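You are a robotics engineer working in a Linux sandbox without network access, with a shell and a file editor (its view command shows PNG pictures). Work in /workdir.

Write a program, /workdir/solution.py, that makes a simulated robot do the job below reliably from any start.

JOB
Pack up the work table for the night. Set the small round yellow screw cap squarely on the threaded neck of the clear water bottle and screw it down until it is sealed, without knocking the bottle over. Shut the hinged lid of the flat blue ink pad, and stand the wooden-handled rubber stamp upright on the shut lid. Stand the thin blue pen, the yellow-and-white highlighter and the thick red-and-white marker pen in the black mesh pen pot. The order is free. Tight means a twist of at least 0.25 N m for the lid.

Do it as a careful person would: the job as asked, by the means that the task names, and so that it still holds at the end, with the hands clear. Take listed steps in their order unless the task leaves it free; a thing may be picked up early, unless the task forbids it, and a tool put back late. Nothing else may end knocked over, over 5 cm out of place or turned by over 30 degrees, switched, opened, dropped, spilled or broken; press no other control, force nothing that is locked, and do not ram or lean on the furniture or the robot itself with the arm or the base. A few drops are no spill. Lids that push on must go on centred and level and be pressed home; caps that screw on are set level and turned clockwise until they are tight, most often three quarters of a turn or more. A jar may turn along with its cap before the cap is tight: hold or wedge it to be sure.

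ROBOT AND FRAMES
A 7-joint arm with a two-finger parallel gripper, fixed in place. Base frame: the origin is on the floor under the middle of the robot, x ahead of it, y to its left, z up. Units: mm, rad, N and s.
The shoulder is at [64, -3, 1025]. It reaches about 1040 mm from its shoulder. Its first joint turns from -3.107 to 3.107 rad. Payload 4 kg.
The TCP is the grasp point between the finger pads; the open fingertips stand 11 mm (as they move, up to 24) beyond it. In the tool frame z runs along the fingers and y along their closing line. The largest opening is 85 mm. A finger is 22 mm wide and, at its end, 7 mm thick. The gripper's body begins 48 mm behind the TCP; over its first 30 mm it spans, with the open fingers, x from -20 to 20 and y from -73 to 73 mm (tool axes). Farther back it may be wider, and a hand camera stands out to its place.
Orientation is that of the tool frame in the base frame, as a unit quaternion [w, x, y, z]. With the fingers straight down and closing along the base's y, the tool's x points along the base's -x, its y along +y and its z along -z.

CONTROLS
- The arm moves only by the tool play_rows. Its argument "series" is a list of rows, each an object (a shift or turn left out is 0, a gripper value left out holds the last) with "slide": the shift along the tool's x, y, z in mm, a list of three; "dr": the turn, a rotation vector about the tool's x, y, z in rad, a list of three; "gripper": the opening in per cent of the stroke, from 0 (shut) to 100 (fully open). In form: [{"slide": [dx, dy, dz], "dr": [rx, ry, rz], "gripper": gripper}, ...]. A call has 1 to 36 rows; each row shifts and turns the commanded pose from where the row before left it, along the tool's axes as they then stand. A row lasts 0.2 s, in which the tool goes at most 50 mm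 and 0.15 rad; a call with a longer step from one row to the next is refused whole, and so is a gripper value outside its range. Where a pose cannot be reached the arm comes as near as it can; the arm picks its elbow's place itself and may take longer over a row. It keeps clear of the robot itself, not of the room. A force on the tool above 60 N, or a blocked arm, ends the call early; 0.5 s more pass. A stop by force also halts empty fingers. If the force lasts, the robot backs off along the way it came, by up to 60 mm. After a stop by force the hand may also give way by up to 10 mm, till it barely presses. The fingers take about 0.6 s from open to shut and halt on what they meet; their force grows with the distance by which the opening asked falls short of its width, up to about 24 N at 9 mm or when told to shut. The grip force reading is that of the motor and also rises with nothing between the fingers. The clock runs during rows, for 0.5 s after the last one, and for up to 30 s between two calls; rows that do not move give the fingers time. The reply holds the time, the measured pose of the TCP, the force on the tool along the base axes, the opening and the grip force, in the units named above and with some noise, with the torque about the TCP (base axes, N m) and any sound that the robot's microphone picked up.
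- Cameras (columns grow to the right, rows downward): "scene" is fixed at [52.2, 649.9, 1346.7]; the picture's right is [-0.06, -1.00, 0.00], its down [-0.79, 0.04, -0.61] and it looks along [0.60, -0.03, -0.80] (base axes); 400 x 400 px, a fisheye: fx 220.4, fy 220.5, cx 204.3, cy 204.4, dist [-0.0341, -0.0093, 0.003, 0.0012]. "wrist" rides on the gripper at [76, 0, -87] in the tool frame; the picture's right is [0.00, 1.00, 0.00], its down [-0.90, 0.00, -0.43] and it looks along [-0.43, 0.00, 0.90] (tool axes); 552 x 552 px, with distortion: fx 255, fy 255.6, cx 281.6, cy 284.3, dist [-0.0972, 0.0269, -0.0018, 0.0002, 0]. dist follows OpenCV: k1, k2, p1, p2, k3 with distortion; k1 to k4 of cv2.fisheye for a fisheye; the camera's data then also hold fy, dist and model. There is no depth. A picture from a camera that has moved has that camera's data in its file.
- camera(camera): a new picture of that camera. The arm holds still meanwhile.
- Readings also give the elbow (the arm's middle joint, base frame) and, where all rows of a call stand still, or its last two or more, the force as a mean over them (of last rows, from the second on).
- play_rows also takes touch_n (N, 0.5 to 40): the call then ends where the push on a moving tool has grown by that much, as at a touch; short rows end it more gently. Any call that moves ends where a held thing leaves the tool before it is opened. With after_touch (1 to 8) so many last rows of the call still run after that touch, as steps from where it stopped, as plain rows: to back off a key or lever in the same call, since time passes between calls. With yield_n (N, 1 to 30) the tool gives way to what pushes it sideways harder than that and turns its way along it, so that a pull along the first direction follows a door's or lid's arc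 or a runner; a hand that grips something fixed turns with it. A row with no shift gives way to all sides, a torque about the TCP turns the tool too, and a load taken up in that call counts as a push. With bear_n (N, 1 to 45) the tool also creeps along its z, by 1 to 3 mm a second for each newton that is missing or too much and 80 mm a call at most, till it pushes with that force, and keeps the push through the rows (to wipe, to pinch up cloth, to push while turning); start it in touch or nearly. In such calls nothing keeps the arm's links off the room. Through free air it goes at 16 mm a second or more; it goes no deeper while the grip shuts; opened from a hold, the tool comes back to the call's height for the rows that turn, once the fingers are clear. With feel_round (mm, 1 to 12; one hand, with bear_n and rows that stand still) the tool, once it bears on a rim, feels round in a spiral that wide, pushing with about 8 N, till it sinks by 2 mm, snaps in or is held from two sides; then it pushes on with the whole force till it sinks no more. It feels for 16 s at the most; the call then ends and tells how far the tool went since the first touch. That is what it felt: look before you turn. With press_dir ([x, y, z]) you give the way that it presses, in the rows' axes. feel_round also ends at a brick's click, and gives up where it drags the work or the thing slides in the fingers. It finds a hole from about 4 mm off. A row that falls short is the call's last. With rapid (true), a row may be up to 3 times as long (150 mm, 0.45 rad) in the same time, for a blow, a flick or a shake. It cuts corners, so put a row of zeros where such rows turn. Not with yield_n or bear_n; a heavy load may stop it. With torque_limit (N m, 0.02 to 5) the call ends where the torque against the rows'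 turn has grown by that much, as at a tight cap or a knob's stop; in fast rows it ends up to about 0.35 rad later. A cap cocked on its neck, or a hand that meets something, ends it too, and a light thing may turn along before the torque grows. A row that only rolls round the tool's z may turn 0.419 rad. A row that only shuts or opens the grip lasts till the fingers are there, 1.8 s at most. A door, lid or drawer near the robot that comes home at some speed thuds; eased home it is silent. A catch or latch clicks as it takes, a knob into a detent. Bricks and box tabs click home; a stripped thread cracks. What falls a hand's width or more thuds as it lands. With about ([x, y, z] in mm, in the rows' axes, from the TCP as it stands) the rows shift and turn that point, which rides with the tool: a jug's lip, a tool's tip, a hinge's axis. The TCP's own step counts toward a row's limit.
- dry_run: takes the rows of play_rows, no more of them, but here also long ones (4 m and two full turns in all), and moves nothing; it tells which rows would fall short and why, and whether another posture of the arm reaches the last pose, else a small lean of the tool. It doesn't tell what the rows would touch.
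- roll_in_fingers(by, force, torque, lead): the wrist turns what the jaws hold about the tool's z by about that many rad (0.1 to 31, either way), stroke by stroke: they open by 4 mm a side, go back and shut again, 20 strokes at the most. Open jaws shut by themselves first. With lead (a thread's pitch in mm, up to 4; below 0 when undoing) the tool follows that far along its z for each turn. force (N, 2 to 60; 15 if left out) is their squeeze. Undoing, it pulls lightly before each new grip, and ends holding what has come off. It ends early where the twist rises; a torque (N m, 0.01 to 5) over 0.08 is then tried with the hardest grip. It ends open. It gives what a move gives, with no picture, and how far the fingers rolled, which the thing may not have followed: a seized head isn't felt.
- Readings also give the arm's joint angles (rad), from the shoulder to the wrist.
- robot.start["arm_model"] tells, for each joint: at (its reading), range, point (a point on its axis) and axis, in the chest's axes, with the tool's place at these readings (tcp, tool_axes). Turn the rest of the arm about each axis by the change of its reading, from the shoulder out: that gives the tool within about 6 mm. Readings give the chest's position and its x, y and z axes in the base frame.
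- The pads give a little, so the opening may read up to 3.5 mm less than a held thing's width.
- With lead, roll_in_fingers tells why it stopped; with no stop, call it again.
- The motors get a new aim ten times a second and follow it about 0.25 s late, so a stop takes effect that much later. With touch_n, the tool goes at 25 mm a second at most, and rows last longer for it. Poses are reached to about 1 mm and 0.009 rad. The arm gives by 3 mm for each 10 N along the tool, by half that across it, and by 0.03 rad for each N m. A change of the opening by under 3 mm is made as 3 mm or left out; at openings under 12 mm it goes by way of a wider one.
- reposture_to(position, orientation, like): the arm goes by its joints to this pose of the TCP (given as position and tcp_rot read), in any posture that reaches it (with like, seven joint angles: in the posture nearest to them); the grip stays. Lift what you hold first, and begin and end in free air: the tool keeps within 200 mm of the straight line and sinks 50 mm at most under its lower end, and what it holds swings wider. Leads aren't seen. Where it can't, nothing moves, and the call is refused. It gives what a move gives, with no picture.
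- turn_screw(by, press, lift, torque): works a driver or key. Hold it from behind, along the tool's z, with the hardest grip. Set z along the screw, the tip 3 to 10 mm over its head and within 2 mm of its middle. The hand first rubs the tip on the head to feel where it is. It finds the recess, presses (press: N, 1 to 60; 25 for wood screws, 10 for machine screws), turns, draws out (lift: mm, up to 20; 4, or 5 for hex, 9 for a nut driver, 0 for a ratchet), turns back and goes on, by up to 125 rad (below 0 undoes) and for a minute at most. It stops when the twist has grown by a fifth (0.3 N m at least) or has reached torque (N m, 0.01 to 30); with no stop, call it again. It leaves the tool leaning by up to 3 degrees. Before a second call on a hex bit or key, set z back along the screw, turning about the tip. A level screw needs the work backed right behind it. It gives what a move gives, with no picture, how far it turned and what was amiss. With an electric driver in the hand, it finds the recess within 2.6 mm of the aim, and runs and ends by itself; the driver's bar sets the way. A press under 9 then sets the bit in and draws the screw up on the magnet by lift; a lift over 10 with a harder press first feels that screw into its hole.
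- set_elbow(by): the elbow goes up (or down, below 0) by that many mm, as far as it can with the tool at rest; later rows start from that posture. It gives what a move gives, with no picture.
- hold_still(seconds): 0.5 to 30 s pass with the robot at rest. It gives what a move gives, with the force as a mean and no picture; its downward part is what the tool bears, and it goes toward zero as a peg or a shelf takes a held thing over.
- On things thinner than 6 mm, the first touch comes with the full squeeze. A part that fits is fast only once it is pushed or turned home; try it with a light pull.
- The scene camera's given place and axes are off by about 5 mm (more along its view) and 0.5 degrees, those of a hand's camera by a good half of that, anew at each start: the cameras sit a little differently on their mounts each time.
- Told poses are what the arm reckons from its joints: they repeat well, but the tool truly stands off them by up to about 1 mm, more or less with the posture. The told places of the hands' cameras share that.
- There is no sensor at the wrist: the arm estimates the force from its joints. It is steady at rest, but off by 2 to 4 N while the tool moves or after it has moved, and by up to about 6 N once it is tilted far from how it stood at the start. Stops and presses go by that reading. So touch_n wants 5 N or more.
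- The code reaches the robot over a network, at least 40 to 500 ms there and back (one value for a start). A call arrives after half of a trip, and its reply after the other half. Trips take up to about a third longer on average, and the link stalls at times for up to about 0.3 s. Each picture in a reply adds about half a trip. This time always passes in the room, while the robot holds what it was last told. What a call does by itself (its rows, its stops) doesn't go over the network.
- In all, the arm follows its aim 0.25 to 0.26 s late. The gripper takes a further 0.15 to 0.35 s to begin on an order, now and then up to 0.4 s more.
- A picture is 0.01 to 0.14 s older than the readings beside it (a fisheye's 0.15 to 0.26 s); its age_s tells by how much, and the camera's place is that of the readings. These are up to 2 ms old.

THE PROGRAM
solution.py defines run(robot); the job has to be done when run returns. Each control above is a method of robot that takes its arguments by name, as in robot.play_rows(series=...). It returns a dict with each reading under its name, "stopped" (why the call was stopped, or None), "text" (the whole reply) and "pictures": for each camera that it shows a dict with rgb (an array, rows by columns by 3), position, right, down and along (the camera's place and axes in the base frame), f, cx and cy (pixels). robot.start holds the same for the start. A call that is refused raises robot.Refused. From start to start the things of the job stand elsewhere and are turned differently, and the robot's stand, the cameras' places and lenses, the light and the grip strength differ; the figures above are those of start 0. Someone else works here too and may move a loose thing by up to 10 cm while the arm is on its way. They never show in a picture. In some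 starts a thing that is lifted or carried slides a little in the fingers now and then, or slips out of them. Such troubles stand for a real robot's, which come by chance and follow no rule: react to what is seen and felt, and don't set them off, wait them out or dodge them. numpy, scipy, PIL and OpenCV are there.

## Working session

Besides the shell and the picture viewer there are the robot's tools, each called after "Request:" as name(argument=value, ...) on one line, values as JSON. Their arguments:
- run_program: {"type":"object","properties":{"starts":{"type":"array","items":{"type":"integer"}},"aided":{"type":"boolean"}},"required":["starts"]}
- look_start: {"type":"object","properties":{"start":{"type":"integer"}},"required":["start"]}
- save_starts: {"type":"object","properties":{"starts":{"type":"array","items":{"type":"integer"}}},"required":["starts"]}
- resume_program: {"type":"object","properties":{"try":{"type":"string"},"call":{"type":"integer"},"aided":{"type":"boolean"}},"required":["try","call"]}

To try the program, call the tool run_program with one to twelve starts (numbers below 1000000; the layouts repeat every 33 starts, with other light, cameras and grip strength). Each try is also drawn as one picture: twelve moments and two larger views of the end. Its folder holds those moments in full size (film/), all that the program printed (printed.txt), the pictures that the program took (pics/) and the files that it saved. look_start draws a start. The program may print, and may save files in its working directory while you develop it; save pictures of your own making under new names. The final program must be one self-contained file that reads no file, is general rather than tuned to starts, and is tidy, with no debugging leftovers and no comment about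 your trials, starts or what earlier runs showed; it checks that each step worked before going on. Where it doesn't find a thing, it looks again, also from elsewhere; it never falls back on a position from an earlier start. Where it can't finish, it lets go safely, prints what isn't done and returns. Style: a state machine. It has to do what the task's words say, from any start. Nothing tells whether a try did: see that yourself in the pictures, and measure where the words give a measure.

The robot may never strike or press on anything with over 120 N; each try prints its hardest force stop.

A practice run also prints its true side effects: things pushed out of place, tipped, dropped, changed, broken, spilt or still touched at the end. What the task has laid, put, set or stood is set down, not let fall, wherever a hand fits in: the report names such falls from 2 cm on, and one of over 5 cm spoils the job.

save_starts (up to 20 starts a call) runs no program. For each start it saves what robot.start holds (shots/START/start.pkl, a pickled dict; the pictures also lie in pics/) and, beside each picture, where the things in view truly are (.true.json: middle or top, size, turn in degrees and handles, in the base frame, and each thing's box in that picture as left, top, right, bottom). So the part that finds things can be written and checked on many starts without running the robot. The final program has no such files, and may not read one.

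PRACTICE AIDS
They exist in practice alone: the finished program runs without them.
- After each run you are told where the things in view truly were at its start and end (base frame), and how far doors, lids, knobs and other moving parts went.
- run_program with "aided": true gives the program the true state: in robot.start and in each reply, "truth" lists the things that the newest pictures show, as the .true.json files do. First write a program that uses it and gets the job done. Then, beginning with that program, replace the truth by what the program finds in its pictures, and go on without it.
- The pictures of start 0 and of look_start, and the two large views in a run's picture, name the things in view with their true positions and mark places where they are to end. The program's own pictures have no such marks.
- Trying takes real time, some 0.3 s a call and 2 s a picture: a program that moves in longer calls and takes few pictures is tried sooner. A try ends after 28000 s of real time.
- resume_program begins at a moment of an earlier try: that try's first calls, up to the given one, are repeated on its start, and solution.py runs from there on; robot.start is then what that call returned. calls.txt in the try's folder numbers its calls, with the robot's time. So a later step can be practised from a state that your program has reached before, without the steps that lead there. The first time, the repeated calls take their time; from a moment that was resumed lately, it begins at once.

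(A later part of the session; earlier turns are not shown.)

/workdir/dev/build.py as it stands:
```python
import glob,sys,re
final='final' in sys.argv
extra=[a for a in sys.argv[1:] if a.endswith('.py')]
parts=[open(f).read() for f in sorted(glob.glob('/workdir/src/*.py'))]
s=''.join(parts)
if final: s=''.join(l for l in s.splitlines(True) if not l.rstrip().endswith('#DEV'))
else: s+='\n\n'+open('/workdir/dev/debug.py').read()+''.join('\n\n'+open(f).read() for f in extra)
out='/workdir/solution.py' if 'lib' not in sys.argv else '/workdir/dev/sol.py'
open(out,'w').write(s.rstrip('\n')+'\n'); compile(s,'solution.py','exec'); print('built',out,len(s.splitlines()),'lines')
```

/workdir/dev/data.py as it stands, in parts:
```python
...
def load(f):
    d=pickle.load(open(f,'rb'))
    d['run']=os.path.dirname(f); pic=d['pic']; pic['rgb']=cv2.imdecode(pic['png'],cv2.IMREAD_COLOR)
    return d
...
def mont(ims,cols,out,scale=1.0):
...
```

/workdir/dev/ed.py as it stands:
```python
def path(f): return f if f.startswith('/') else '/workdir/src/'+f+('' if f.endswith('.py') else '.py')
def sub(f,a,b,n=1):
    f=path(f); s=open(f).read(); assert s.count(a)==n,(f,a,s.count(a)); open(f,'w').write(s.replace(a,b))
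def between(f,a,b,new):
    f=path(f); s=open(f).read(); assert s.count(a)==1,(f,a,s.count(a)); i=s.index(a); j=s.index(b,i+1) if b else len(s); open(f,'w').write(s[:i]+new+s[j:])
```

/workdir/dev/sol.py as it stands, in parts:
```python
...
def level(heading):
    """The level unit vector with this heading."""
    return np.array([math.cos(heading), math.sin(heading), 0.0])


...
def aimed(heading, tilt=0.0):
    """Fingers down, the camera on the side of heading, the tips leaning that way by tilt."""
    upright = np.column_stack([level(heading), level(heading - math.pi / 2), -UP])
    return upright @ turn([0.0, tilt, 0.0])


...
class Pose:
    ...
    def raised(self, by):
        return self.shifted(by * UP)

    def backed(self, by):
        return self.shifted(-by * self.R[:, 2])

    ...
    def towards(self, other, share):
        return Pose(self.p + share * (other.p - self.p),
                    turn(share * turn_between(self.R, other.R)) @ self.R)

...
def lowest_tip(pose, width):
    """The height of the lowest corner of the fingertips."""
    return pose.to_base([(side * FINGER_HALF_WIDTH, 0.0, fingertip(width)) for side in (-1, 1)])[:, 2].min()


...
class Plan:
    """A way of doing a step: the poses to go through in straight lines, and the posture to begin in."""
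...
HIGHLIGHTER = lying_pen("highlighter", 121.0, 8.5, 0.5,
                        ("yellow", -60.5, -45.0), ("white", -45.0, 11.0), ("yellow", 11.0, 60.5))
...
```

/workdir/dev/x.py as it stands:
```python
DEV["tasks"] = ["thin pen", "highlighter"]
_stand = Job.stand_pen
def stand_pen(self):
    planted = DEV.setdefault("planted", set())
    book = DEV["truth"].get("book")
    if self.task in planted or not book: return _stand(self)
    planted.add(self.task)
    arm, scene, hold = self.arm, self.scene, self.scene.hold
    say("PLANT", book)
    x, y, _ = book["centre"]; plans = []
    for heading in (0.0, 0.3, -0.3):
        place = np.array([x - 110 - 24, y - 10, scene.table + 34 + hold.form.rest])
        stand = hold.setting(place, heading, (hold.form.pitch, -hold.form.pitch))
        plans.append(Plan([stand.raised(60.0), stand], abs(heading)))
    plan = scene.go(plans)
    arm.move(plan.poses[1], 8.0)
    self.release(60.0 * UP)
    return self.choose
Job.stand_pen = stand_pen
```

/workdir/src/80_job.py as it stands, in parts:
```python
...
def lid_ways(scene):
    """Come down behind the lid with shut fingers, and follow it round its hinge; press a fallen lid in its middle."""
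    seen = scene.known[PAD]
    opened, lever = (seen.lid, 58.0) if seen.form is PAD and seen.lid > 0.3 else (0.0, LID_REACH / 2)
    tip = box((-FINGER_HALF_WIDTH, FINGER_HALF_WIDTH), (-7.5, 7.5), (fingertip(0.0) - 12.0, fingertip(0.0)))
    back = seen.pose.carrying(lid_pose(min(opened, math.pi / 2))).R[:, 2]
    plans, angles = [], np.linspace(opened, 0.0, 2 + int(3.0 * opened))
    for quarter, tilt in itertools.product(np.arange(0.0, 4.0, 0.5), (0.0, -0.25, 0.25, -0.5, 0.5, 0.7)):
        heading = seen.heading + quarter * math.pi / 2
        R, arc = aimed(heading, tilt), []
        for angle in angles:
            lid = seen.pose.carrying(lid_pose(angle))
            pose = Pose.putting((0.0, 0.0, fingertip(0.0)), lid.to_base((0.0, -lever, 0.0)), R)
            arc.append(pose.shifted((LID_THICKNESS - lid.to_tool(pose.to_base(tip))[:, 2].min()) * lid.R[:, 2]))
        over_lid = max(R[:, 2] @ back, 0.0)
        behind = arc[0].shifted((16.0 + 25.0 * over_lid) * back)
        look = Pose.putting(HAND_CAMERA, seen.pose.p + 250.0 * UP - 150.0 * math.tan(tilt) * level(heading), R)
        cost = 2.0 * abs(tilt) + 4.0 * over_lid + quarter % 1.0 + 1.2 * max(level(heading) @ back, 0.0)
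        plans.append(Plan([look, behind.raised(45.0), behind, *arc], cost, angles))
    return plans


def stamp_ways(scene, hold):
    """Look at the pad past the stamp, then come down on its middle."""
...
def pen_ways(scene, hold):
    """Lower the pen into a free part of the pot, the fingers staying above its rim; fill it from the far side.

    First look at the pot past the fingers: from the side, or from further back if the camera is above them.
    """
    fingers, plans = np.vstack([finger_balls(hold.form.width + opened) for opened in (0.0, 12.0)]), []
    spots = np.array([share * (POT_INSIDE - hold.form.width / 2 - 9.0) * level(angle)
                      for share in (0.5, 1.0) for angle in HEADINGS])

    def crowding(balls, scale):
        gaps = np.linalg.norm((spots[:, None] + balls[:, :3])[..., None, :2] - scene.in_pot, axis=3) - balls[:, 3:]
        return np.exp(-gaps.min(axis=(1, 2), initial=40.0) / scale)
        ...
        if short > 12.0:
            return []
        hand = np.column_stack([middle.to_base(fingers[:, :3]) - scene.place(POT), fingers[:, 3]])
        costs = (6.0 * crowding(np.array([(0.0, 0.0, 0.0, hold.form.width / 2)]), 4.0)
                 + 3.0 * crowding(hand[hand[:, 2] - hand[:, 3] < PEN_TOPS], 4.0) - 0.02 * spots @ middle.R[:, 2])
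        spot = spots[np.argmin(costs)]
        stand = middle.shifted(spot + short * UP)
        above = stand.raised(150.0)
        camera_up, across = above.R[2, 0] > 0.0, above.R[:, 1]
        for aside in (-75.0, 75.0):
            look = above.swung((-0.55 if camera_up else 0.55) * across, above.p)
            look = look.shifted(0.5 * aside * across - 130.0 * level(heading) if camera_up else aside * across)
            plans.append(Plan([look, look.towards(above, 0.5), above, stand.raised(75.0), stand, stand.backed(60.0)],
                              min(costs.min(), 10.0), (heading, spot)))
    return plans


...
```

```bash
cd /workdir && for d in runs/074_start*; do echo "--- $d"; sed -n '/== choose/,$p' $d/log.txt | grep -v "\] go\|refused\|== choose\|== finish\|by pot\|in pot\|MOVED pen \|MOVED high" | cut -c1-160; done
```

```text
--- runs/074_start306
[31] == pick highlighter
[49] find HIGHLIGHTER 0.91/0.00 [540.,-39.3] 269   err -0.2,0.9,1.7 tilt 90 v7 
[54] confirm highlighter 0.92 0.92 0.29 0.00 v8
[58] came down True -1.21 [-1.6,-0.2,-0.1] support 0.00 tips 1.00
[62] grip 16.30 [-0.56,0.32,-0.62]
[62] held HIGHLIGHTER 0.93 bias [-0.26,0.47,-0.02] change [0.,0.,0.] px 0.4 true [1.02,0.,-0.04] v9
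[65] == stand_pen highlighter
[65] PLANT {'name': 'book', 'centre': [730.0, 462.0, 795.0], 'size': [146.0, 220.0, 30.0], 'yaw': -90.0, 'tilt': 0, 'foot_top_z': [780.0, 810.0]}
[78] == search highlighter
[86] find HIGHLIGHTER 0.79/0.00 [588.4,459.2] 24   err 2.6,0.9,-21.5 tilt 109 v11 
[100] inspect ('HIGHLIGHTER', 0.93, 4296, 20.1, -0.34) ('HIGHLIGHTER', 0.93, 4293, 20.3, -0.34) ('HIGHLIGHTER', 0.92, 4291, 20.7, -0.32) ('HIGHLIGHTER', 0.73, 1
[100] find HIGHLIGHTER 0.93/0.00 [586.3,457.5] 24 z20.1 p-0.34  err 0.1,-0.9,0.9 tilt 109 v13 
[100] == pick highlighter
[112] find HIGHLIGHTER 0.94/0.00 [586.5,457.4] 24 z20.1 p-0.34  err 0.4,-1.0,0.9 tilt 109 v14 
[114] confirm highlighter 0.65 0.96 0.48 0.00 v15
[118] came down False 1.01 [0.,0.7,-1.1] support 20.10 tips 32.81
[120] grip 16.30 [0.02,0.87,-1.02]
[120] held HIGHLIGHTER 0.88 bias [1.27,-1.16,-0.02] change [0.,0.,0.] px 0.6 true [-0.57,-0.05,0.72] v16
[124] == stand_pen highlighter
[134] held HIGHLIGHTER 0.78 bias [1.27,-1.16,-0.02] change [1.35,-0.52,-0.02] px 0.9 true [-1.01,0.25,1.43] v17
[134] find POT 0.00/0.00 [612.1,141.3]    err 1.1,-0.7 v17 LOW
[139] held HIGHLIGHTER 0.74 bias [1.27,-1.16,-0.02] change [0.26,-0.38,-0.07] px 3.0 true [-1.34,-0.05,1.6] v18
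[139] find POT 0.84/0.00 [613.1,141.6]    err 2.1,-0.4 v18 
[143] held HIGHLIGHTER 0.77 bias [1.27,-1.16,-0.02] change [1.19,-0.67,-0.02] px 3.1 true [-1.3,0.04,1.36] v19
[143] find POT 0.64/0.00 [611.7,142.5]    err 0.7,0.5 v19 
[146] held HIGHLIGHTER -0.24 bias [1.27,-1.16,-0.02] change [3.16,-0.21,-0.05] px 2.8 true [-1.45,-0.04,1.5] v20
[146] spot [3.2,18.2,0.] [0.17,0.98,-0.05] 0
[156] lowered True [-0.13,1.39,-1.84] [-1.1,0.2,-1.]
[156] held HIGHLIGHTER 0.17 bias [1.27,-1.16,-0.02] change [2.18,0.8,-0.04] px 2.8 true [-1.62,0.04,1.29] v21
[156] confirm pen pot NOT IN SIGHT v21
[169] find FILLED_POT 0.73/0.00 [611.9,140.7]    err 0.9,-1.3 v23 
[169] == pick thin pen
[175] find THIN_PEN 0.83/0.00 [455.2,218.1] 277   err 0.2,-2.9,0.0 tilt 0 v24 
[177] confirm thin pen 1.00 0.84 0.84 0.00 v25
[182] came down True -0.05 [-1.,0.8,-0.3] support 0.00 tips 1.00
[184] grip 12.00 [-1.,0.33,-1.36]
[184] held THIN_PEN 0.87 bias [-0.53,4.56,0.] change [0.,0.,0.] px 2.0 true [2.61,-0.27,1.24] v26
[188] == stand_pen thin pen
[188] PLANT {'name': 'book', 'centre': [730.0, 462.0, 795.0], 'size': [146.0, 220.0, 30.0], 'yaw': -90.0, 'tilt': 0, 'foot_top_z': [780.0, 810.0]}
[205] == search thin pen
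[213] find THIN_PEN 0.78/0.23 [543.7,516.6] 219   err -1.3,-2.4,-0.0 tilt 179 v28 
[226] inspect ('THIN_PEN', 0.81, 1787, 0.0, 0.0) ('THIN_PEN', 0.81, 1783, 0.0, 0.0) ('THIN_PEN', 0.81, 1498, -0.5, -0.01) ('THIN_PEN', 0.81, 1492, -0.4, -0.01)
[226] find THIN_PEN 0.81/0.00 [544.1,516.5] 219   err -0.9,-2.5,-0.0 tilt 179 v30 
[226] == pick thin pen
[229] == nudge thin pen
[252] == search thin pen
[264] find THIN_PEN 0.77/0.12 [546.7,519.4] 215   err -0.3,-2.6,-0.0 tilt 179 v32 
[271] inspect ('THIN_PEN', 0.81, 1767, 0.0, 0.0) ('THIN_PEN', 0.8, 1439, -0.2, 0.0) ('THIN_PEN', 0.32, 757, 0.0, 0.0) ('THIN_PEN', 0.18, 751, 0.0, 0.0)
[271] find THIN_PEN 0.81/0.18 [546.8,519.4] 215   err -0.2,-2.6,-0.0 tilt 179 v34 
[271] == pick thin pen
[274] == nudge thin pen
[295] == search thin pen
[303] find THIN_PEN 0.79/0.14 [544.,519.5] 210   err -1.0,-2.5,-0.0 tilt 179 v36 
[312] inspect ('THIN_PEN', 0.81, 1818, 0.0, 0.0) ('THIN_PEN', 0.82, 1769, 0.0, 0.0) ('THIN_PEN', 0.82, 1526, 1.1, 0.01) ('THIN_PEN', 0.81, 1508, 0.5, -0.01)
[312] find THIN_PEN 0.81/0.00 [544.5,519.3] 209   err -0.5,-2.7,-0.0 tilt 179 v38 
[312] == pick thin pen
[314] == nudge thin pen
[339] == recheck thin pen
[349] inspect ('FILLED_POT', 0.72, 7583, 0.0, 0.0) ('FILLED_POT', 0.72, 7571, 0.0, 0.0) ('FILLED_POT', 0.72, 7570, 0.0, 0.0) ('FILLED_POT', 0.72, 7568, 0.0, 0.0
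[349] find FILLED_POT 0.72/0.00 [612.4,140.5]    err 1.4,-1.5 v40 
[358] find THIN_PEN 0.74/0.22 [531.6,505.9] 172   err -1.4,-1.1,-0.0 tilt 162 v42 
[367] inspect ('THIN_PEN', 0.8, 1520, 0.0, 0.0) ('THIN_PEN', 0.8, 1506, 0.0, 0.0) ('THIN_PEN', 0.55, 1377, 0.0, 0.0) ('THIN_PEN', 0.8, 1276, 0.7, -0.0)
[367] find THIN_PEN 0.80/0.00 [531.3,506.] 172   err -1.7,-1.0,-0.0 tilt 162 v44 
[367] == pick thin pen
[369] == nudge thin pen
[396] == search thin pen
[403] find THIN_PEN 0.75/0.15 [513.,473.1] 133   err -0.0,1.1,1.0 tilt 54 v46 
[418] inspect ('THIN_PEN', 0.8, 1717, 0.0, 0.0) ('THIN_PEN', 0.79, 1717, 0.0, 0.0) ('THIN_PEN', 0.81, 1464, -2.0, 0.0) ('THIN_PEN', 0.81, 1454, -1.8, -0.02)
[418] find THIN_PEN 0.80/0.10 [513.2,473.] 133   err 0.2,1.0,1.0 tilt 54 v48 
[418] == pick thin pen
[432] find THIN_PEN 0.82/0.00 [513.8,472.9] 133   err 0.8,0.9,1.0 tilt 54 v49 
[434] confirm thin pen 0.99 0.86 0.83 0.00 v50
[440] came down True 0.10 [-1.8,-0.1,0.5] support 0.00 tips 1.00
[442] grip 9.20 [-1.49,0.75,-0.51]
[442] held THIN_PEN 0.90 bias [-0.5,0.68,0.05] change [0.,0.,0.] px 1.4 true [-0.6,-0.6,0.9] v51
[444] MOVED ink pad [466.0, 567.0, 786.0] -> [465.0, 563.0, 799.0] -152.00 -149.00 23
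[446] MOVED ink pad [465.0, 563.0, 799.0] -> [455.0, 574.0, 786.0] -149.00 -159.00 0
[446] == stand_pen thin pen
[451] held THIN_PEN 0.88 bias [-0.5,0.68,0.05] change [-1.88,-0.09,0.04] px 4.1 true [-1.14,-1.23,0.73] v52
[451] find FILLED_POT 0.70/0.00 [613.,141.]    err 2.0,-1.0 v52 
[454] held THIN_PEN 0.78 bias [-0.5,0.68,0.05] change [-1.94,2.25,0.05] px 2.0 true [-1.42,-0.52,1.19] v53
[454] spot [-20.7,-7.5,0.] [0.69,-0.58,-0.44] 22
[465] lowered True [-0.94,0.18,-4.99] [1.1,-0.3,0.7]
[465] held THIN_PEN 0.86 bias [-0.5,0.68,0.05] change [0.03,2.95,0.07] px 3.3 true [-1.,-0.82,0.99] v54
[465] confirm pen pot 0.83 0.67 2.26 0.00 v54
[481] find FILLED_POT 0.61/0.00 [606.8,137.8]    err -0.2,-1.2 v56 
[481] == review 
[489] find FILLED_POT 0.62/0.00 [606.7,138.1]    err -0.3,-0.9 v58 
--- runs/074_start325
[36] == pick highlighter
[56] find HIGHLIGHTER 0.91/0.00 [489.8,-37.9] 269   err -0.3,2.3,2.3 tilt 90 v7 
[61] confirm highlighter 0.91 0.92 0.12 0.00 v8
[66] came down True -1.72 [2.1,0.7,1.6] support 0.00 tips 1.00
[69] grip 16.40 [2.85,0.5,0.35]
[69] held HIGHLIGHTER 0.90 bias [-0.74,1.4,-0.01] change [0.,0.,0.] px 1.1 true [2.31,-0.3,0.31] v9
[74] == stand_pen highlighter
[74] PLANT {'name': 'book', 'centre': [680.0, 462.0, 795.0], 'size': [146.0, 220.0, 30.0], 'yaw': -90.0, 'tilt': 0, 'foot_top_z': [780.0, 810.0]}
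[74] TROUBLE the arm has no free way there
[74] == recover highlighter
[76] == stand_pen highlighter
[83] held HIGHLIGHTER 0.83 bias [-0.74,1.4,-0.01] change [-1.2,0.45,-0.01] px 1.8 true [3.5,0.16,-0.43] v10
[83] find POT 0.76/0.00 [703.2,121.]    err 1.2,3.0 v10 
[86] held HIGHLIGHTER 0.63 bias [-0.74,1.4,-0.01] change [-0.73,2.02,-0.01] px 1.5 true [3.06,-0.36,-1.52] v11
[86] spot [3.2,18.2,0.] [0.17,0.95,-0.28] 0
[99] lowered True [0.27,0.4,-3.14] [-2.4,0.7,2.1]
[99] held HIGHLIGHTER 0.39 bias [-0.74,1.4,-0.01] change [-1.4,18.1,-0.4] px 11.8 true [2.66,-0.32,-1.03] v12
[99] confirm pen pot 0.74 0.41 1.44 0.00 v12
[117] find FILLED_POT 0.75/0.00 [701.1,117.7]    err -0.9,-0.3 v14 
[117] == pick thin pen
[125] find THIN_PEN 0.81/0.00 [529.4,46.9] 181   err -2.6,0.9,0.1 tilt 0 v15 
[128] confirm thin pen 0.91 0.81 1.16 0.00 v16
[133] came down True 0.02 [1.7,1.9,1.3] support 0.00 tips 1.00
[138] grip 9.40 [1.11,0.64,0.11]
[138] held THIN_PEN 0.78 bias [-2.32,3.02,-0.03] change [0.,0.,0.] px 2.5 true [2.63,1.05,0.13] v17
[142] == stand_pen thin pen
[142] PLANT {'name': 'book', 'centre': [680.0, 462.0, 795.0], 'size': [146.0, 220.0, 30.0], 'yaw': -90.0, 'tilt': 0, 'foot_top_z': [780.0, 810.0]}
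[156] == search thin pen
[162] find THIN_PEN 0.79/0.23 [551.4,453.1] 160   err 3.4,2.1,-26.9 tilt 11 v19 
[178] inspect ('THIN_PEN', 0.86, 1574, 25.7, 0.19) ('THIN_PEN', 0.88, 0, 0.0, 0.0) ('THIN_PEN', 0.88, 0, 0.0, 0.0) ('THIN_PEN', 0.46, 0, 0.0, 0.0)
[178] find THIN_PEN 0.86/0.00 [546.6,453.5] 160 z25.7 p0.19  err -1.4,2.5,-1.1 tilt 11 v21 
[178] == pick thin pen
[187] find THIN_PEN 0.88/0.00 [548.9,453.5] 160 z25.7 p0.19  err 0.9,2.5,-1.1 tilt 11 v22 
[189] confirm thin pen 1.00 0.88 0.61 0.00 v23
[194] came down False -0.27 [0.9,1.,1.7] support 25.75 tips 35.04
[198] grip 9.40 [0.84,0.94,1.7]
[198] held THIN_PEN 0.86 bias [0.79,-3.26,0.09] change [0.,0.,0.] px 3.7 true [0.64,-1.11,-2.12] v24
[202] == stand_pen thin pen
[208] held THIN_PEN 0.78 bias [0.79,-3.26,0.09] change [0.09,0.09,0.] px 0.2 true [0.58,-1.23,-1.54] v25
[208] find FILLED_POT 0.70/0.00 [703.3,117.3]    err 1.3,-0.7 v25 
[211] held THIN_PEN 0.64 bias [0.79,-3.26,0.09] change [-0.24,3.89,0.04] px 3.5 true [0.98,-1.41,-1.21] v26
[211] spot [-20.7,-7.5,0.] [0.75,-0.63,-0.19] 21
[222] lowered True [1.44,-0.8,-2.41] [-1.4,1.5,3.8]
[222] held THIN_PEN 0.69 bias [0.79,-3.26,0.09] change [1.6,5.69,0.06] px 4.3 true [1.25,-1.02,-2.72] v27
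[222] confirm pen pot 0.87 0.57 2.99 0.00 v27
[241] find FILLED_POT 0.64/0.00 [700.6,118.1]    err -1.4,0.1 v29 
[241] == review 
[250] find FILLED_POT 0.64/0.00 [700.8,118.1]    err -1.2,0.1 v31 
--- runs/074_start331
[34] == pick highlighter
[52] find HIGHLIGHTER 0.91/0.00 [590.1,-88.5] 269   err -0.1,1.7,1.7 tilt 90 v7 
[58] confirm highlighter 0.92 0.93 0.17 0.01 v8
[64] came down True -0.92 [0.6,1.1,0.8] support 0.00 tips 1.00
[67] grip 16.40 [1.7,-0.94,-1.03]
[67] held HIGHLIGHTER 0.93 bias [0.02,1.2,-0.01] change [0.,0.,0.] px 0.7 true [1.58,-0.13,0.57] v9
[70] == stand_pen highlighter
[70] PLANT {'name': 'book', 'centre': [780.0, 412.0, 795.0], 'size': [146.0, 220.0, 30.0], 'yaw': -90.0, 'tilt': 0, 'foot_top_z': [780.0, 810.0]}
[82] == search highlighter
[89] find HIGHLIGHTER 0.79/0.00 [636.7,395.1] 329   err 0.6,-1.3,-20.2 tilt 109 v11 
[106] inspect ('HIGHLIGHTER', 0.94, 4018, 20.0, -0.34) ('HIGHLIGHTER', 0.74, 1521, 0.0, 0.0) ('HIGHLIGHTER', 0.62, 1307, 30.2, 0.31) ('HIGHLIGHTER', 0.74, 990, 
[106] find HIGHLIGHTER 0.94/0.00 [635.4,395.5] 329 z20.0 p-0.34  err -1.1,-0.8,2.0 tilt 109 v13 
[106] == pick highlighter
[122] find HIGHLIGHTER 0.90/0.00 [635.2,395.9] 330 z20.0 p-0.34  err -1.3,-0.3,2.0 tilt 109 v14 
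[125] confirm highlighter 0.78 0.92 0.46 0.00 v15
[129] came down False -0.16 [1.4,-2.7,-1.2] support 19.98 tips 32.68
[134] grip 16.40 [0.16,-2.02,-0.41]
[134] held HIGHLIGHTER 0.91 bias [0.25,0.11,-0.] change [0.,0.,0.] px 0.4 true [-0.06,0.18,2.12] v16
[137] == stand_pen highlighter
[140] held HIGHLIGHTER 0.79 bias [0.25,0.11,-0.] change [3.2,-1.74,-0.05] px 2.0 true [-3.44,0.06,3.58] v17
[140] find POT 0.00/0.00 [757.4,1.4]    err 0.4,-0.6 v17 LOW
[148] held HIGHLIGHTER 0.83 bias [0.25,0.11,-0.] change [2.7,-2.54,-0.05] px 1.6 true [-2.36,-0.12,5.42] v18
[148] find POT 0.82/0.00 [757.4,0.8]    err 0.4,-1.2 v18 
[155] held HIGHLIGHTER 0.81 bias [0.25,0.11,-0.] change [3.25,-1.33,-0.05] px 2.2 true [-3.68,-0.56,4.45] v19
[155] find POT 0.00/0.00 [757.4,0.8]    err 0.4,-1.2 v19 LOW
[163] held HIGHLIGHTER 0.83 bias [0.25,0.11,-0.] change [2.6,-2.57,-0.05] px 2.4 true [-2.96,-0.27,5.24] v20
[163] find POT 0.82/0.00 [757.2,1.3]    err 0.2,-0.7 v20 
[170] held HIGHLIGHTER 0.80 bias [0.25,0.11,-0.] change [3.54,-1.45,-0.05] px 2.7 true [-3.48,-0.23,3.49] v21
[170] find POT 0.00/0.00 [757.2,1.3]    err 0.2,-0.7 v21 LOW
[177] held HIGHLIGHTER 0.84 bias [0.25,0.11,-0.] change [2.61,-2.51,-0.06] px 2.7 true [-3.04,0.06,4.96] v22
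[177] find POT 0.82/0.00 [757.3,0.9]    err 0.3,-1.1 v22 
[185] held HIGHLIGHTER 0.79 bias [0.25,0.11,-0.] change [3.63,-1.78,-0.06] px 2.3 true [-3.77,0.42,4.83] v23
[185] find POT 0.00/0.00 [757.3,0.9]    err 0.3,-1.1 v23 LOW
[192] held HIGHLIGHTER 0.83 bias [0.25,0.11,-0.] change [2.93,-3.25,-0.07] px 2.9 true [-3.49,0.35,5.5] v24
[192] find POT 0.82/0.00 [757.4,1.1]    err 0.4,-0.9 v24 
[192] TROUBLE the pen pot is not seen in one place for long
[192] == recover highlighter
[194] == stand_pen highlighter
[201] held HIGHLIGHTER 0.80 bias [0.25,0.11,-0.] change [5.54,-3.7,-0.09] px 2.8 true [-5.11,0.7,6.23] v25
[201] find POT 0.74/0.00 [757.5,0.3]    err 0.5,-1.7 v25 
[204] held HIGHLIGHTER 0.41 bias [0.25,0.11,-0.] change [5.95,-2.52,-0.11] px 1.7 true [-5.29,0.19,7.34] v26
[204] spot [9.3,-16.,0.] [0.5,-0.86,-0.12] 0
[216] lowered True [-0.09,0.26,-4.11] [0.,-0.3,2.]
[216] held HIGHLIGHTER 0.26 bias [0.25,0.11,-0.] change [4.05,-1.21,-0.08] px 1.1 true [-5.59,0.39,5.95] v27
[216] confirm pen pot NOT IN SIGHT v27
[230] find FILLED_POT 0.75/0.00 [757.,1.5]    err -0.0,0.5 v29 
[230] == pick thin pen
[246] find THIN_PEN 0.84/0.00 [584.5,77.5] -4   err 2.5,-0.5,0.3 tilt 0 v30 
[248] confirm thin pen 0.93 0.84 0.22 0.00 v31
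[254] came down True 0.12 [0.6,-1.,0.5] support 0.00 tips 1.00
[258] grip 10.00 [-0.12,-0.64,-1.25]
[258] held THIN_PEN 0.85 bias [-3.45,-1.73,-0.01] change [0.,0.,0.] px 6.9 true [2.51,0.43,0.43] v32
[261] == stand_pen thin pen
[261] PLANT {'name': 'book', 'centre': [780.0, 412.0, 795.0], 'size': [146.0, 220.0, 30.0], 'yaw': -90.0, 'tilt': 0, 'foot_top_z': [780.0, 810.0]}
[261] TROUBLE the arm has no free way there
[261] == recover thin pen
[263] == stand_pen thin pen
[271] held THIN_PEN 0.60 bias [-3.45,-1.73,-0.01] change [1.77,3.12,0.] px 5.9 true [2.44,1.55,-0.75] v33
[271] find FILLED_POT 0.00/0.00 [757.,1.5]    err -0.0,0.5 v33 LOW
[277] held THIN_PEN 0.88 bias [-3.45,-1.73,-0.01] change [-1.68,5.01,0.1] px 2.9 true [2.85,0.68,-0.22] v34
[277] find FILLED_POT 0.71/0.00 [757.8,1.]    err 0.8,0.0 v34 
[284] held THIN_PEN 0.60 bias [-3.45,-1.73,-0.01] change [-1.47,5.43,0.13] px 1.4 true [2.01,1.39,0.87] v35
[284] find FILLED_POT 0.00/0.00 [757.8,1.]    err 0.8,0.0 v35 LOW
[291] held THIN_PEN 0.89 bias [-3.45,-1.73,-0.01] change [-3.75,6.48,0.21] px 2.4 true [2.24,1.49,0.5] v36
[291] find FILLED_POT 0.70/0.00 [757.6,0.9]    err 0.6,-0.1 v36 
[297] held THIN_PEN 0.63 bias [-3.45,-1.73,-0.01] change [-2.18,6.55,0.21] px 2.2 true [2.71,1.22,0.63] v37
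[297] find FILLED_POT 0.00/0.00 [757.6,0.9]    err 0.6,-0.1 v37 LOW
[304] held THIN_PEN 0.89 bias [-3.45,-1.73,-0.01] change [-4.69,7.81,0.24] px 2.2 true [2.52,0.85,0.21] v38
[304] find FILLED_POT 0.71/0.00 [758.2,1.]    err 1.2,-0.0 v38 
[310] held THIN_PEN 0.63 bias [-3.45,-1.73,-0.01] change [-3.4,8.29,0.2] px 2.4 true [1.84,1.28,0.36] v39
[310] find FILLED_POT 0.00/0.00 [758.2,1.]    err 1.2,-0.0 v39 LOW
[317] held THIN_PEN 0.90 bias [-3.45,-1.73,-0.01] change [-4.92,7.84,0.27] px 2.9 true [2.64,1.,0.05] v40
[317] find FILLED_POT 0.71/0.00 [757.8,1.1]    err 0.8,0.1 v40 
[317] TROUBLE the pen pot is not seen in one place for long
[317] == recover thin pen
[320] == put_down thin pen
[329] lowered True [0.61,0.2,-0.] [0.,-0.9,-0.4]
[332] == recheck thin pen
[347] inspect ('FILLED_POT', 0.73, 9392, 0.0, 0.0) ('FILLED_POT', 0.73, 9389, 0.0, 0.0) ('FILLED_POT', 0.73, 9379, 0.0, 0.0) ('FILLED_POT', 0.72, 9375, 0.0, 0.0
[347] find FILLED_POT 0.73/0.00 [757.3,1.1]    err 0.3,0.1 v42 
[358] inspect ('THIN_PEN', 0.83, 1615, 0.0, 0.0) ('THIN_PEN', 0.83, 1606, 0.0, 0.0) ('THIN_PEN', 0.83, 1601, 0.0, 0.0) ('THIN_PEN', 0.83, 1369, -0.7, 0.05)
[358] find THIN_PEN 0.83/0.00 [590.8,-87.2] 260   err -1.2,-0.2,0.4 tilt 0 v44 
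[358] == pick thin pen
[363] find THIN_PEN 0.83/0.00 [591.1,-87.2] 260   err -0.9,-0.2,0.4 tilt 0 v45 
[365] confirm thin pen 0.99 0.85 0.03 0.00 v46
[371] came down True -0.17 [-0.2,0.7,1.1] support 0.00 tips 1.00
[373] grip 9.20 [-0.3,-0.6,-1.59]
[373] held THIN_PEN 0.88 bias [-0.44,0.73,0.06] change [0.,0.,0.] px 1.5 true [-0.42,-0.71,0.09] v47
[377] == stand_pen thin pen
[384] held THIN_PEN 0.87 bias [-0.44,0.73,0.06] change [-1.74,0.67,-0.01] px 2.2 true [0.22,-1.38,-0.33] v48
[384] find FILLED_POT 0.74/0.00 [758.1,2.3]    err 1.1,1.3 v48 
[387] held THIN_PEN 0.88 bias [-0.44,0.73,0.06] change [-3.84,5.07,-0.07] px 1.4 true [0.21,-1.21,-0.15] v49
[387] spot [-20.7,7.5,0.] [0.69,0.58,-0.44] 20
[400] lowered True [-0.79,-0.75,-4.47] [1.5,-2.,0.3]
[400] held THIN_PEN 0.76 bias [-0.44,0.73,0.06] change [0.02,8.24,0.03] px 6.3 true [-0.25,-0.84,-0.64] v50
[400] confirm pen pot 0.87 0.58 2.39 0.00 v50
[419] find FILLED_POT 0.58/0.00 [755.3,1.8]    err 0.3,-1.2 v52 
[419] == review 
[428] find FILLED_POT 0.61/0.00 [755.,2.5]    err 0.0,-0.5 v54 
```

```bash
cd /workdir && python3 - <<'EOF'
import sys; sys.path.insert(0,'dev')
from data import *
ims=[]
for st,n in ((331,17),(331,25),(331,33),(306,17),(306,19),(331,48)):
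    d=load(glob.glob('runs/074_start%d/v%03d*'%(st,n))[0]); print(st,n,d['p'].round(1),'z',d['R'][:,2].round(2),'x',d['R'][:,0].round(2),d['hold'][1].round(2))
    ims.append(d['pic']['rgb'])
mont(ims,3,'pics/m.png',0.7)
EOF
```

```text
331 17 [ 725.7  130.5 1044.3] z [ 0.42 -0.72 -0.55] x [ 0.28 -0.48  0.83] [-44.68  17.8   -1.61]
331 25 [ 729.4  124.9 1045.6] z [ 0.4  -0.68 -0.61] x [ 0.31 -0.53  0.79] [-41.75  14.55  -1.68]
331 33 [ 692.3 -147.2 1043.6] z [ 0.43  0.74 -0.52] x [0.26 0.45 0.85] [-26.09  20.72   1.57]
306 17 [ 626.5    8.3 1043.2] z [ 0.15  0.82 -0.55] x [0.1  0.54 0.83] [-44.68  19.2   -1.61]
306 19 [ 628.2   11.2 1045.1] z [ 0.14  0.79 -0.6 ] x [0.1  0.59 0.8 ] [-44.42  18.82  -1.67]
331 48 [ 671.1   51.4 1053.1] z [ 0.41  0.35 -0.84] x [-0.65 -0.54 -0.54] [29.4  39.67 -1.12]
```

View /workdir/pics/m.png

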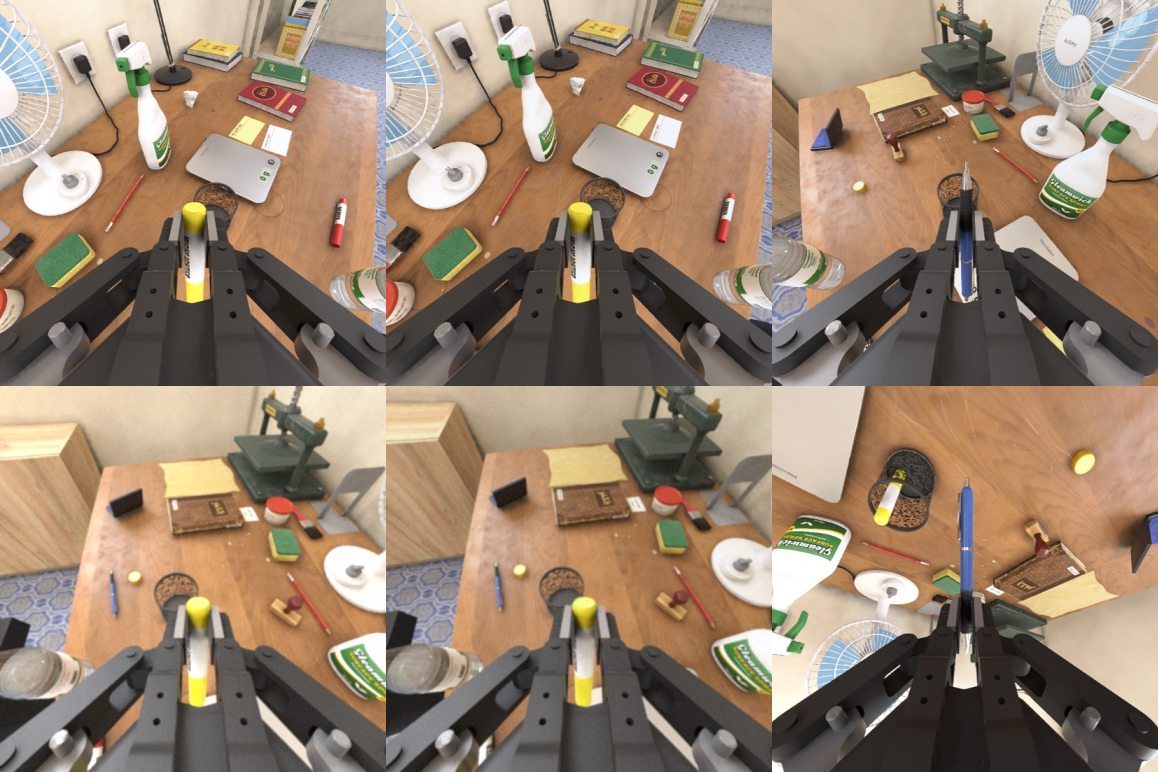

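```bash
cd /workdir && python3 - <<'EOF'
import sys; sys.path.insert(0,'dev')
from ed import *
between('80_job',"        camera_up, across = above.R[2, 0] > 0.0","    return plans\n\n\ndef cap_ways",'''        lean, back = (0.55, 200.0) if above.R[2, 0] > 0.0 else (-0.55, 0.0)
        for aside in (-75.0, 75.0):
            look = Pose(above.p + aside * above.R[:, 1] - back * level(heading), aimed(heading, lean))
            plans.append(Plan([look, look.towards(above, 0.5), above, stand.raised(75.0), stand, stand.backed(60.0)],
                              min(costs.min(), 10.0), (heading, spot)))
''')
sub('80_job',"    First look at the pot past the fingers: from the side, or from further back if the camera is above them.","    First look at the pot past the fingers: from the side, and from further back if the camera is above them.")
EOF
sed -n '/^def pen_ways/,/^def cap_ways/p' src/80_job.py
cat >> dev/x.py <<'EOF'
_grasps = grasps
def grasps(seen):
    for cost, poses in _grasps(seen):
        if seen.form is not HIGHLIGHTER or abs(seen.pitch) < 0.1 or lowest_tip(poses[0], seen.form.width) < seen.support - 4.0:
            yield cost, poses
EOF
python3 dev/build.py dev/x.py
```

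```text
def pen_ways(scene, hold):
    """Lower the pen into a free part of the pot, the fingers staying above its rim; fill it from the far side.

    First look at the pot past the fingers: from the side, and from further back if the camera is above them.
    """
    fingers, plans = np.vstack([finger_balls(hold.form.width + opened) for opened in (0.0, 12.0)]), []
    spots = np.array([share * (POT_INSIDE - hold.form.width / 2 - 9.0) * level(angle)
                      for share in (0.5, 1.0) for angle in HEADINGS])

    def crowding(balls, scale):
        gaps = np.linalg.norm((spots[:, None] + balls[:, :3])[..., None, :2] - scene.in_pot, axis=3) - balls[:, 3:]
        return np.exp(-gaps.min(axis=(1, 2), initial=40.0) / scale)

    for heading in HEADINGS:
        middle, short = pen_standing(scene, hold, heading)
        if short > 12.0:
            return []
        hand = np.column_stack([middle.to_base(fingers[:, :3]) - scene.place(POT), fingers[:, 3]])
        costs = (6.0 * crowding(np.array([(0.0, 0.0, 0.0, hold.form.width / 2)]), 4.0)
                 + 3.0 * crowding(hand[hand[:, 2] - hand[:, 3] < PEN_TOPS], 4.0) - 0.02 * spots @ middle.R[:, 2])
        spot = spots[np.argmin(costs)]
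        stand = middle.shifted(spot + short * UP)
        above = stand.raised(150.0)
        lean, back = (0.55, 200.0) if above.R[2, 0] > 0.0 else (-0.55, 0.0)
        for aside in (-75.0, 75.0):
            look = Pose(above.p + aside * above.R[:, 1] - back * level(heading), aimed(heading, lean))
            plans.append(Plan([look, look.towards(above, 0.5), above, stand.raised(75.0), stand, stand.backed(60.0)],
                              min(costs.min(), 10.0), (heading, spot)))
    return plans


def cap_ways(scene, hold):
built /workdir/solution.py 2248 lines
```

Request:
run_program(starts=[331,306], aided=true)

```text
start 331: the program ran to its end; ended at 367 s after 154 calls; force stops 0; side effects: none; picture: runs/075_start331/film.png
truly, at the start (base frame, mm): water bottle middle [455.0, 8.0, 886.0], turned 70.0 degrees; ink pad lid middle [545.0, 455.0, 822.0], turned to 110.0 degrees (shut 0.0, open 180.0); rubber stamp middle [691.0, 267.0, 817.0], turned -96.0 degrees; ink pad middle [496.0, 477.0, 786.0], turned -114.0 degrees; pen middle [582.0, 78.0, 785.0], turned 177.0 degrees; pen pot middle [757.0, 2.0, 829.0], turned 97.0 degrees; highlighter middle [590.0, -97.0, 788.0], turned 0.0 degrees; marker pen middle [491.0, -151.0, 789.0], turned 0.0 degrees
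truly, at the end (base frame, mm): water bottle middle [455.0, 8.0, 886.0], turned 70.0 degrees; ink pad lid middle [545.0, 455.0, 822.0], turned to 110.0 degrees (shut 0.0, open 180.0); rubber stamp middle [691.0, 267.0, 817.0], turned -96.0 degrees; ink pad middle [496.0, 477.0, 786.0], turned -114.0 degrees; pen middle [759.0, -2.0, 843.0], turned 1.0 degrees; pen pot middle [753.0, -1.0, 829.0], turned 102.0 degrees; highlighter middle [760.0, 14.0, 838.0], turned 42.0 degrees; highlighter cap middle [760.0, 14.0, 885.0], turned 42.0 degrees; kitchen scale middle [780.0, -170.0, 789.0], turned -90.0 degrees; spray bottle trigger middle [967.0, -66.0, 1005.0], turned to -0.0 degrees (shut 0.0, open 20.0); middle table drawer middle [598.0, -25.0, 657.0], slid to 0.0 (shut 0.0, open 330.0); spray bottle middle [980.0, -100.0, 915.0], turned -70.0 degrees; index card middle [705.0, -350.0, 780.0], turned -85.0 degrees; lid middle [560.0, 200.0, 786.0], turned -90.0 degrees; index card middle [805.0, -345.0, 780.0], turned -93.0 degrees; pencil middle [965.0, 60.0, 784.0], turned -81.0 degrees
truly, parts that move: ink pad lid turns from 0 (shut) to 180 (open) degrees: 110 at the start, 110 to 110 on the way, 110 at the end; poetry book cover turns from 0 (shut) to 180 (open) degrees: -0 at the start, -0 to -0 on the way, -0 at the end; middle table drawer slides from 0 (shut) to 330 (open) mm: 0 at the start, 0 to 0 on the way, 0 at the end; spray bottle trigger turns from 0 (shut) to 20 (open) degrees: -0 at the start, -0 to -0 on the way, -0 at the end; kitchen scale tare button slides from 0 (shut) to 2 (open) mm: -0 at the start, -0 to -0 on the way, -0 at the end; left table drawer slides from 0 (shut) to 330 (open) mm: 0 at the start, 0 to 0 on the way, 0 at the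 end; desk fan vanes turns from 0 (shut) to 180 (open) degrees: -0 at the start, -0 to -0 on the way, -0 at the end; desk fan speed dial turns from 0 (shut) to 120 (open) degrees: 0 at the start, 0 to 0 on the way, 0 at the end

start 306: the program ran to its end; ended at 378 s after 167 calls; force stops 0; side effects: none; picture: runs/075_start306/film.png
truly, at the start (base frame, mm): water bottle middle [400.0, 33.0, 886.0], turned -43.0 degrees; ink pad lid middle [492.0, 519.0, 822.0], turned to 110.0 degrees (shut 0.0, open 180.0); rubber stamp middle [842.0, 92.0, 817.0], turned 125.0 degrees; ink pad middle [466.0, 566.0, 786.0], turned -151.0 degrees; pen middle [455.0, 221.0, 785.0], turned 97.0 degrees; pen pot middle [611.0, 142.0, 829.0], turned -23.0 degrees; highlighter middle [540.0, -47.0, 788.0], turned 0.0 degrees; marker pen middle [441.0, -101.0, 789.0], turned 0.0 degrees
truly, at the end (base frame, mm): water bottle middle [400.0, 33.0, 886.0], turned -43.0 degrees; ink pad lid middle [492.0, 519.0, 822.0], turned to 110.0 degrees (shut 0.0, open 180.0); rubber stamp middle [842.0, 92.0, 817.0], turned 125.0 degrees; ink pad middle [466.0, 566.0, 786.0], turned -151.0 degrees; pen middle [588.0, 148.0, 852.0], turned 136.0 degrees; pen pot middle [611.0, 142.0, 829.0], turned -23.0 degrees; highlighter middle [623.0, 162.0, 838.0], turned 46.0 degrees; marker pen middle [441.0, -101.0, 789.0], turned 0.0 degrees; highlighter cap middle [623.0, 162.0, 885.0], turned 46.0 degrees; lid middle [510.0, 250.0, 786.0], turned -90.0 degrees; marker pen cap middle [442.0, -49.0, 789.0], turned 0.0 degrees; poetry book cover middle [730.0, 466.0, 811.0], turned to -0.0 degrees (shut 0.0, open 180.0); middle table drawer middle [548.0, 25.0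, 657.0], slid to 0.0 (shut 0.0, open 330.0); book middle [730.0, 462.0, 795.0], turned -90.0 degrees; kitchen scale middle [730.0, -120.0, 789.0], turned -90.0 degrees; kitchen scale tare button middle [644.0, -175.0, 799.0], slid to -0.0 (shut 0.0, open 2.0)
truly, parts that move: ink pad lid turns from 0 (shut) to 180 (open) degrees: 110 at the start, 110 to 110 on the way, 110 at the end; poetry book cover turns from 0 (shut) to 180 (open) degrees: -0 at the start, -0 to -0 on the way, -0 at the end; spray bottle trigger turns from 0 (shut) to 20 (open) degrees: -0 at the start, -0 to -0 on the way, -0 at the end; middle table drawer slides from 0 (shut) to 330 (open) mm: 0 at the start, 0 to 0 on the way, 0 at the end; kitchen scale tare button slides from 0 (shut) to 2 (open) mm: -0 at the start, -0 to -0 on the way, -0 at the end; desk fan vanes turns from 0 (shut) to 180 (open) degrees: -0 at the start, -0 to -0 on the way, -0 at the end
```

```bash
cd /workdir && for d in runs/075_start*; do echo "--- $d"; sed -n '/== choose/,$p' $d/log.txt | grep  "== \|came down\|find .*POT\|TROUBLE\|spot\|lowered\|grip\|find.* z" | grep -v "== choose\|== finish" | cut -c1-130; done
```

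```text
--- runs/075_start306
[31] == pick highlighter
[57] came down True -1.12 [0.4,0.5,0.7] support 0.00 tips 1.00
[63] grip 16.30 [-0.91,0.5,-0.51]
[66] == stand_pen highlighter
[79] == search highlighter
[100] find HIGHLIGHTER 0.93/0.00 [588.9,456.2] 24 z21.3 p-0.35  err -0.3,-1.2,2.2 tilt 110 v13 
[100] == pick highlighter
[115] find HIGHLIGHTER 0.93/0.00 [588.,455.7] 25 z21.3 p-0.35  err -1.2,-1.7,2.2 tilt 110 v14 
[123] came down True -7.56 [0.2,-1.6,0.3] support 7.13 tips 8.13
[126] grip 16.30 [-0.61,-1.31,-0.95]
[129] == stand_pen highlighter
[137] find POT 0.72/0.00 [611.9,143.2]    err 0.9,1.2 v17 
[140] spot [9.3,16.,0.] [0.49,0.84,-0.22] 0
[152] lowered True [0.1,0.4,-10.8] [0.6,-0.1,-0.7]
[169] find FILLED_POT 0.75/0.00 [612.4,140.4]    err 1.4,-1.6 v21 
[169] == pick thin pen
[179] came down True -0.25 [-0.2,0.5,-1.1] support 0.00 tips 1.00
[182] grip 12.00 [-0.36,0.43,-1.66]
[185] == stand_pen thin pen
[202] == search thin pen
[224] == pick thin pen
[226] == nudge thin pen
[250] == search thin pen
[266] == pick thin pen
[268] == nudge thin pen
[294] == search thin pen
[309] == pick thin pen
[331] came down True -0.13 [-0.6,0.9,0.5] support 0.00 tips 1.00
[335] grip 9.20 [-0.25,1.57,-0.57]
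[338] == stand_pen thin pen
[342] find FILLED_POT 0.68/0.00 [611.6,141.]    err 0.6,-1.0 v40 
[345] spot [-16.9,-14.1,0.] [0.77,-0.64,-0.] 25
[356] lowered True [-0.3,0.36,-5.08] [1.2,0.1,0.6]
[370] find FILLED_POT 0.71/0.00 [611.,141.]    err 0.0,-1.0 v44 
[370] == review 
[377] find FILLED_POT 0.70/0.00 [611.,141.6]    err -0.0,-0.4 v46 
--- runs/075_start331
[34] == pick highlighter
[59] came down True -0.91 [0.4,-1.4,1.7] support 0.00 tips 1.00
[65] grip 16.40 [0.58,-1.42,-0.33]
[69] == stand_pen highlighter
[81] == search highlighter
[105] find HIGHLIGHTER 0.93/0.00 [647.9,399.2] -22 z23.7 p-0.40  err -1.3,-1.2,1.1 tilt 113 v13 
[105] == pick highlighter
[120] find HIGHLIGHTER 0.91/0.00 [647.4,399.6] -22 z23.7 p-0.40  err -1.8,-0.7,1.1 tilt 113 v14 
[128] came down True -2.72 [1.3,0.2,0.4] support 2.76 tips 3.76
[134] grip 16.40 [0.84,-1.93,-1.24]
[138] == put_down highlighter
[150] lowered True [0.03,-0.28,-1.19] [1.6,-0.8,-0.1]
[153] == pick highlighter
[171] came down True -0.10 [-0.5,0.1,1.6] support 0.00 tips 1.00
[174] grip 16.40 [-0.46,-0.44,0.59]
[178] == stand_pen highlighter
[182] find POT 0.79/0.00 [757.9,3.3]    err 0.9,1.3 v20 
[185] spot [9.3,16.,0.] [0.45,0.78,-0.44] 0
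[197] lowered True [-0.14,-1.35,-3.01] [1.8,-1.1,1.5]
[216] find FILLED_POT 0.73/0.00 [757.,0.8]    err 0.0,-1.2 v24 
[216] == pick thin pen
[239] came down True 0.00 [0.7,0.,0.2] support 0.00 tips 1.00
[242] grip 12.00 [1.52,-1.02,-2.08]
[246] == stand_pen thin pen
[266] == search thin pen
[290] find THIN_PEN 0.82/0.00 [644.3,403.] 181 z21.4 p0.36  err -0.7,1.0,-0.3 tilt 21 v31 
[290] == pick thin pen
[304] find THIN_PEN 0.79/0.00 [643.,402.7] 181 z21.4 p0.36  err -2.0,0.7,-0.3 tilt 21 v32 
[312] came down False 0.81 [0.,-2.1,-0.3] support 21.44 tips 31.61
[315] grip 9.60 [0.01,-2.05,-0.29]
[318] == stand_pen thin pen
[329] find FILLED_POT 0.75/0.00 [757.5,1.1]    err 0.5,-0.9 v35 
[332] spot [-22.,0.,0.] [0.5,0.86,-0.06] 21
[344] lowered True [0.16,0.69,-5.07] [3.5,-1.1,-0.3]
[359] find FILLED_POT 0.66/0.00 [753.,-2.3]    err 0.0,-1.3 v39 
[359] == review 
[366] find FILLED_POT 0.66/0.00 [753.1,-2.5]    err 0.1,-1.5 v41 
```

```bash
cd /workdir && python3 dev/build.py final && python3 dev/lint.py; awk 'length>120' solution.py; grep -n "DEV\|say(" solution.py; cp solution.py bak/final_076.py && rm -rf bak/src_076 && cp -r src bak/src_076; diff bak/final_072.py solution.py | grep -c '^[<>]'
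```

```text
built /workdir/solution.py 2120 lines
undefined set()
unused set()
attrs never read set()
56
```

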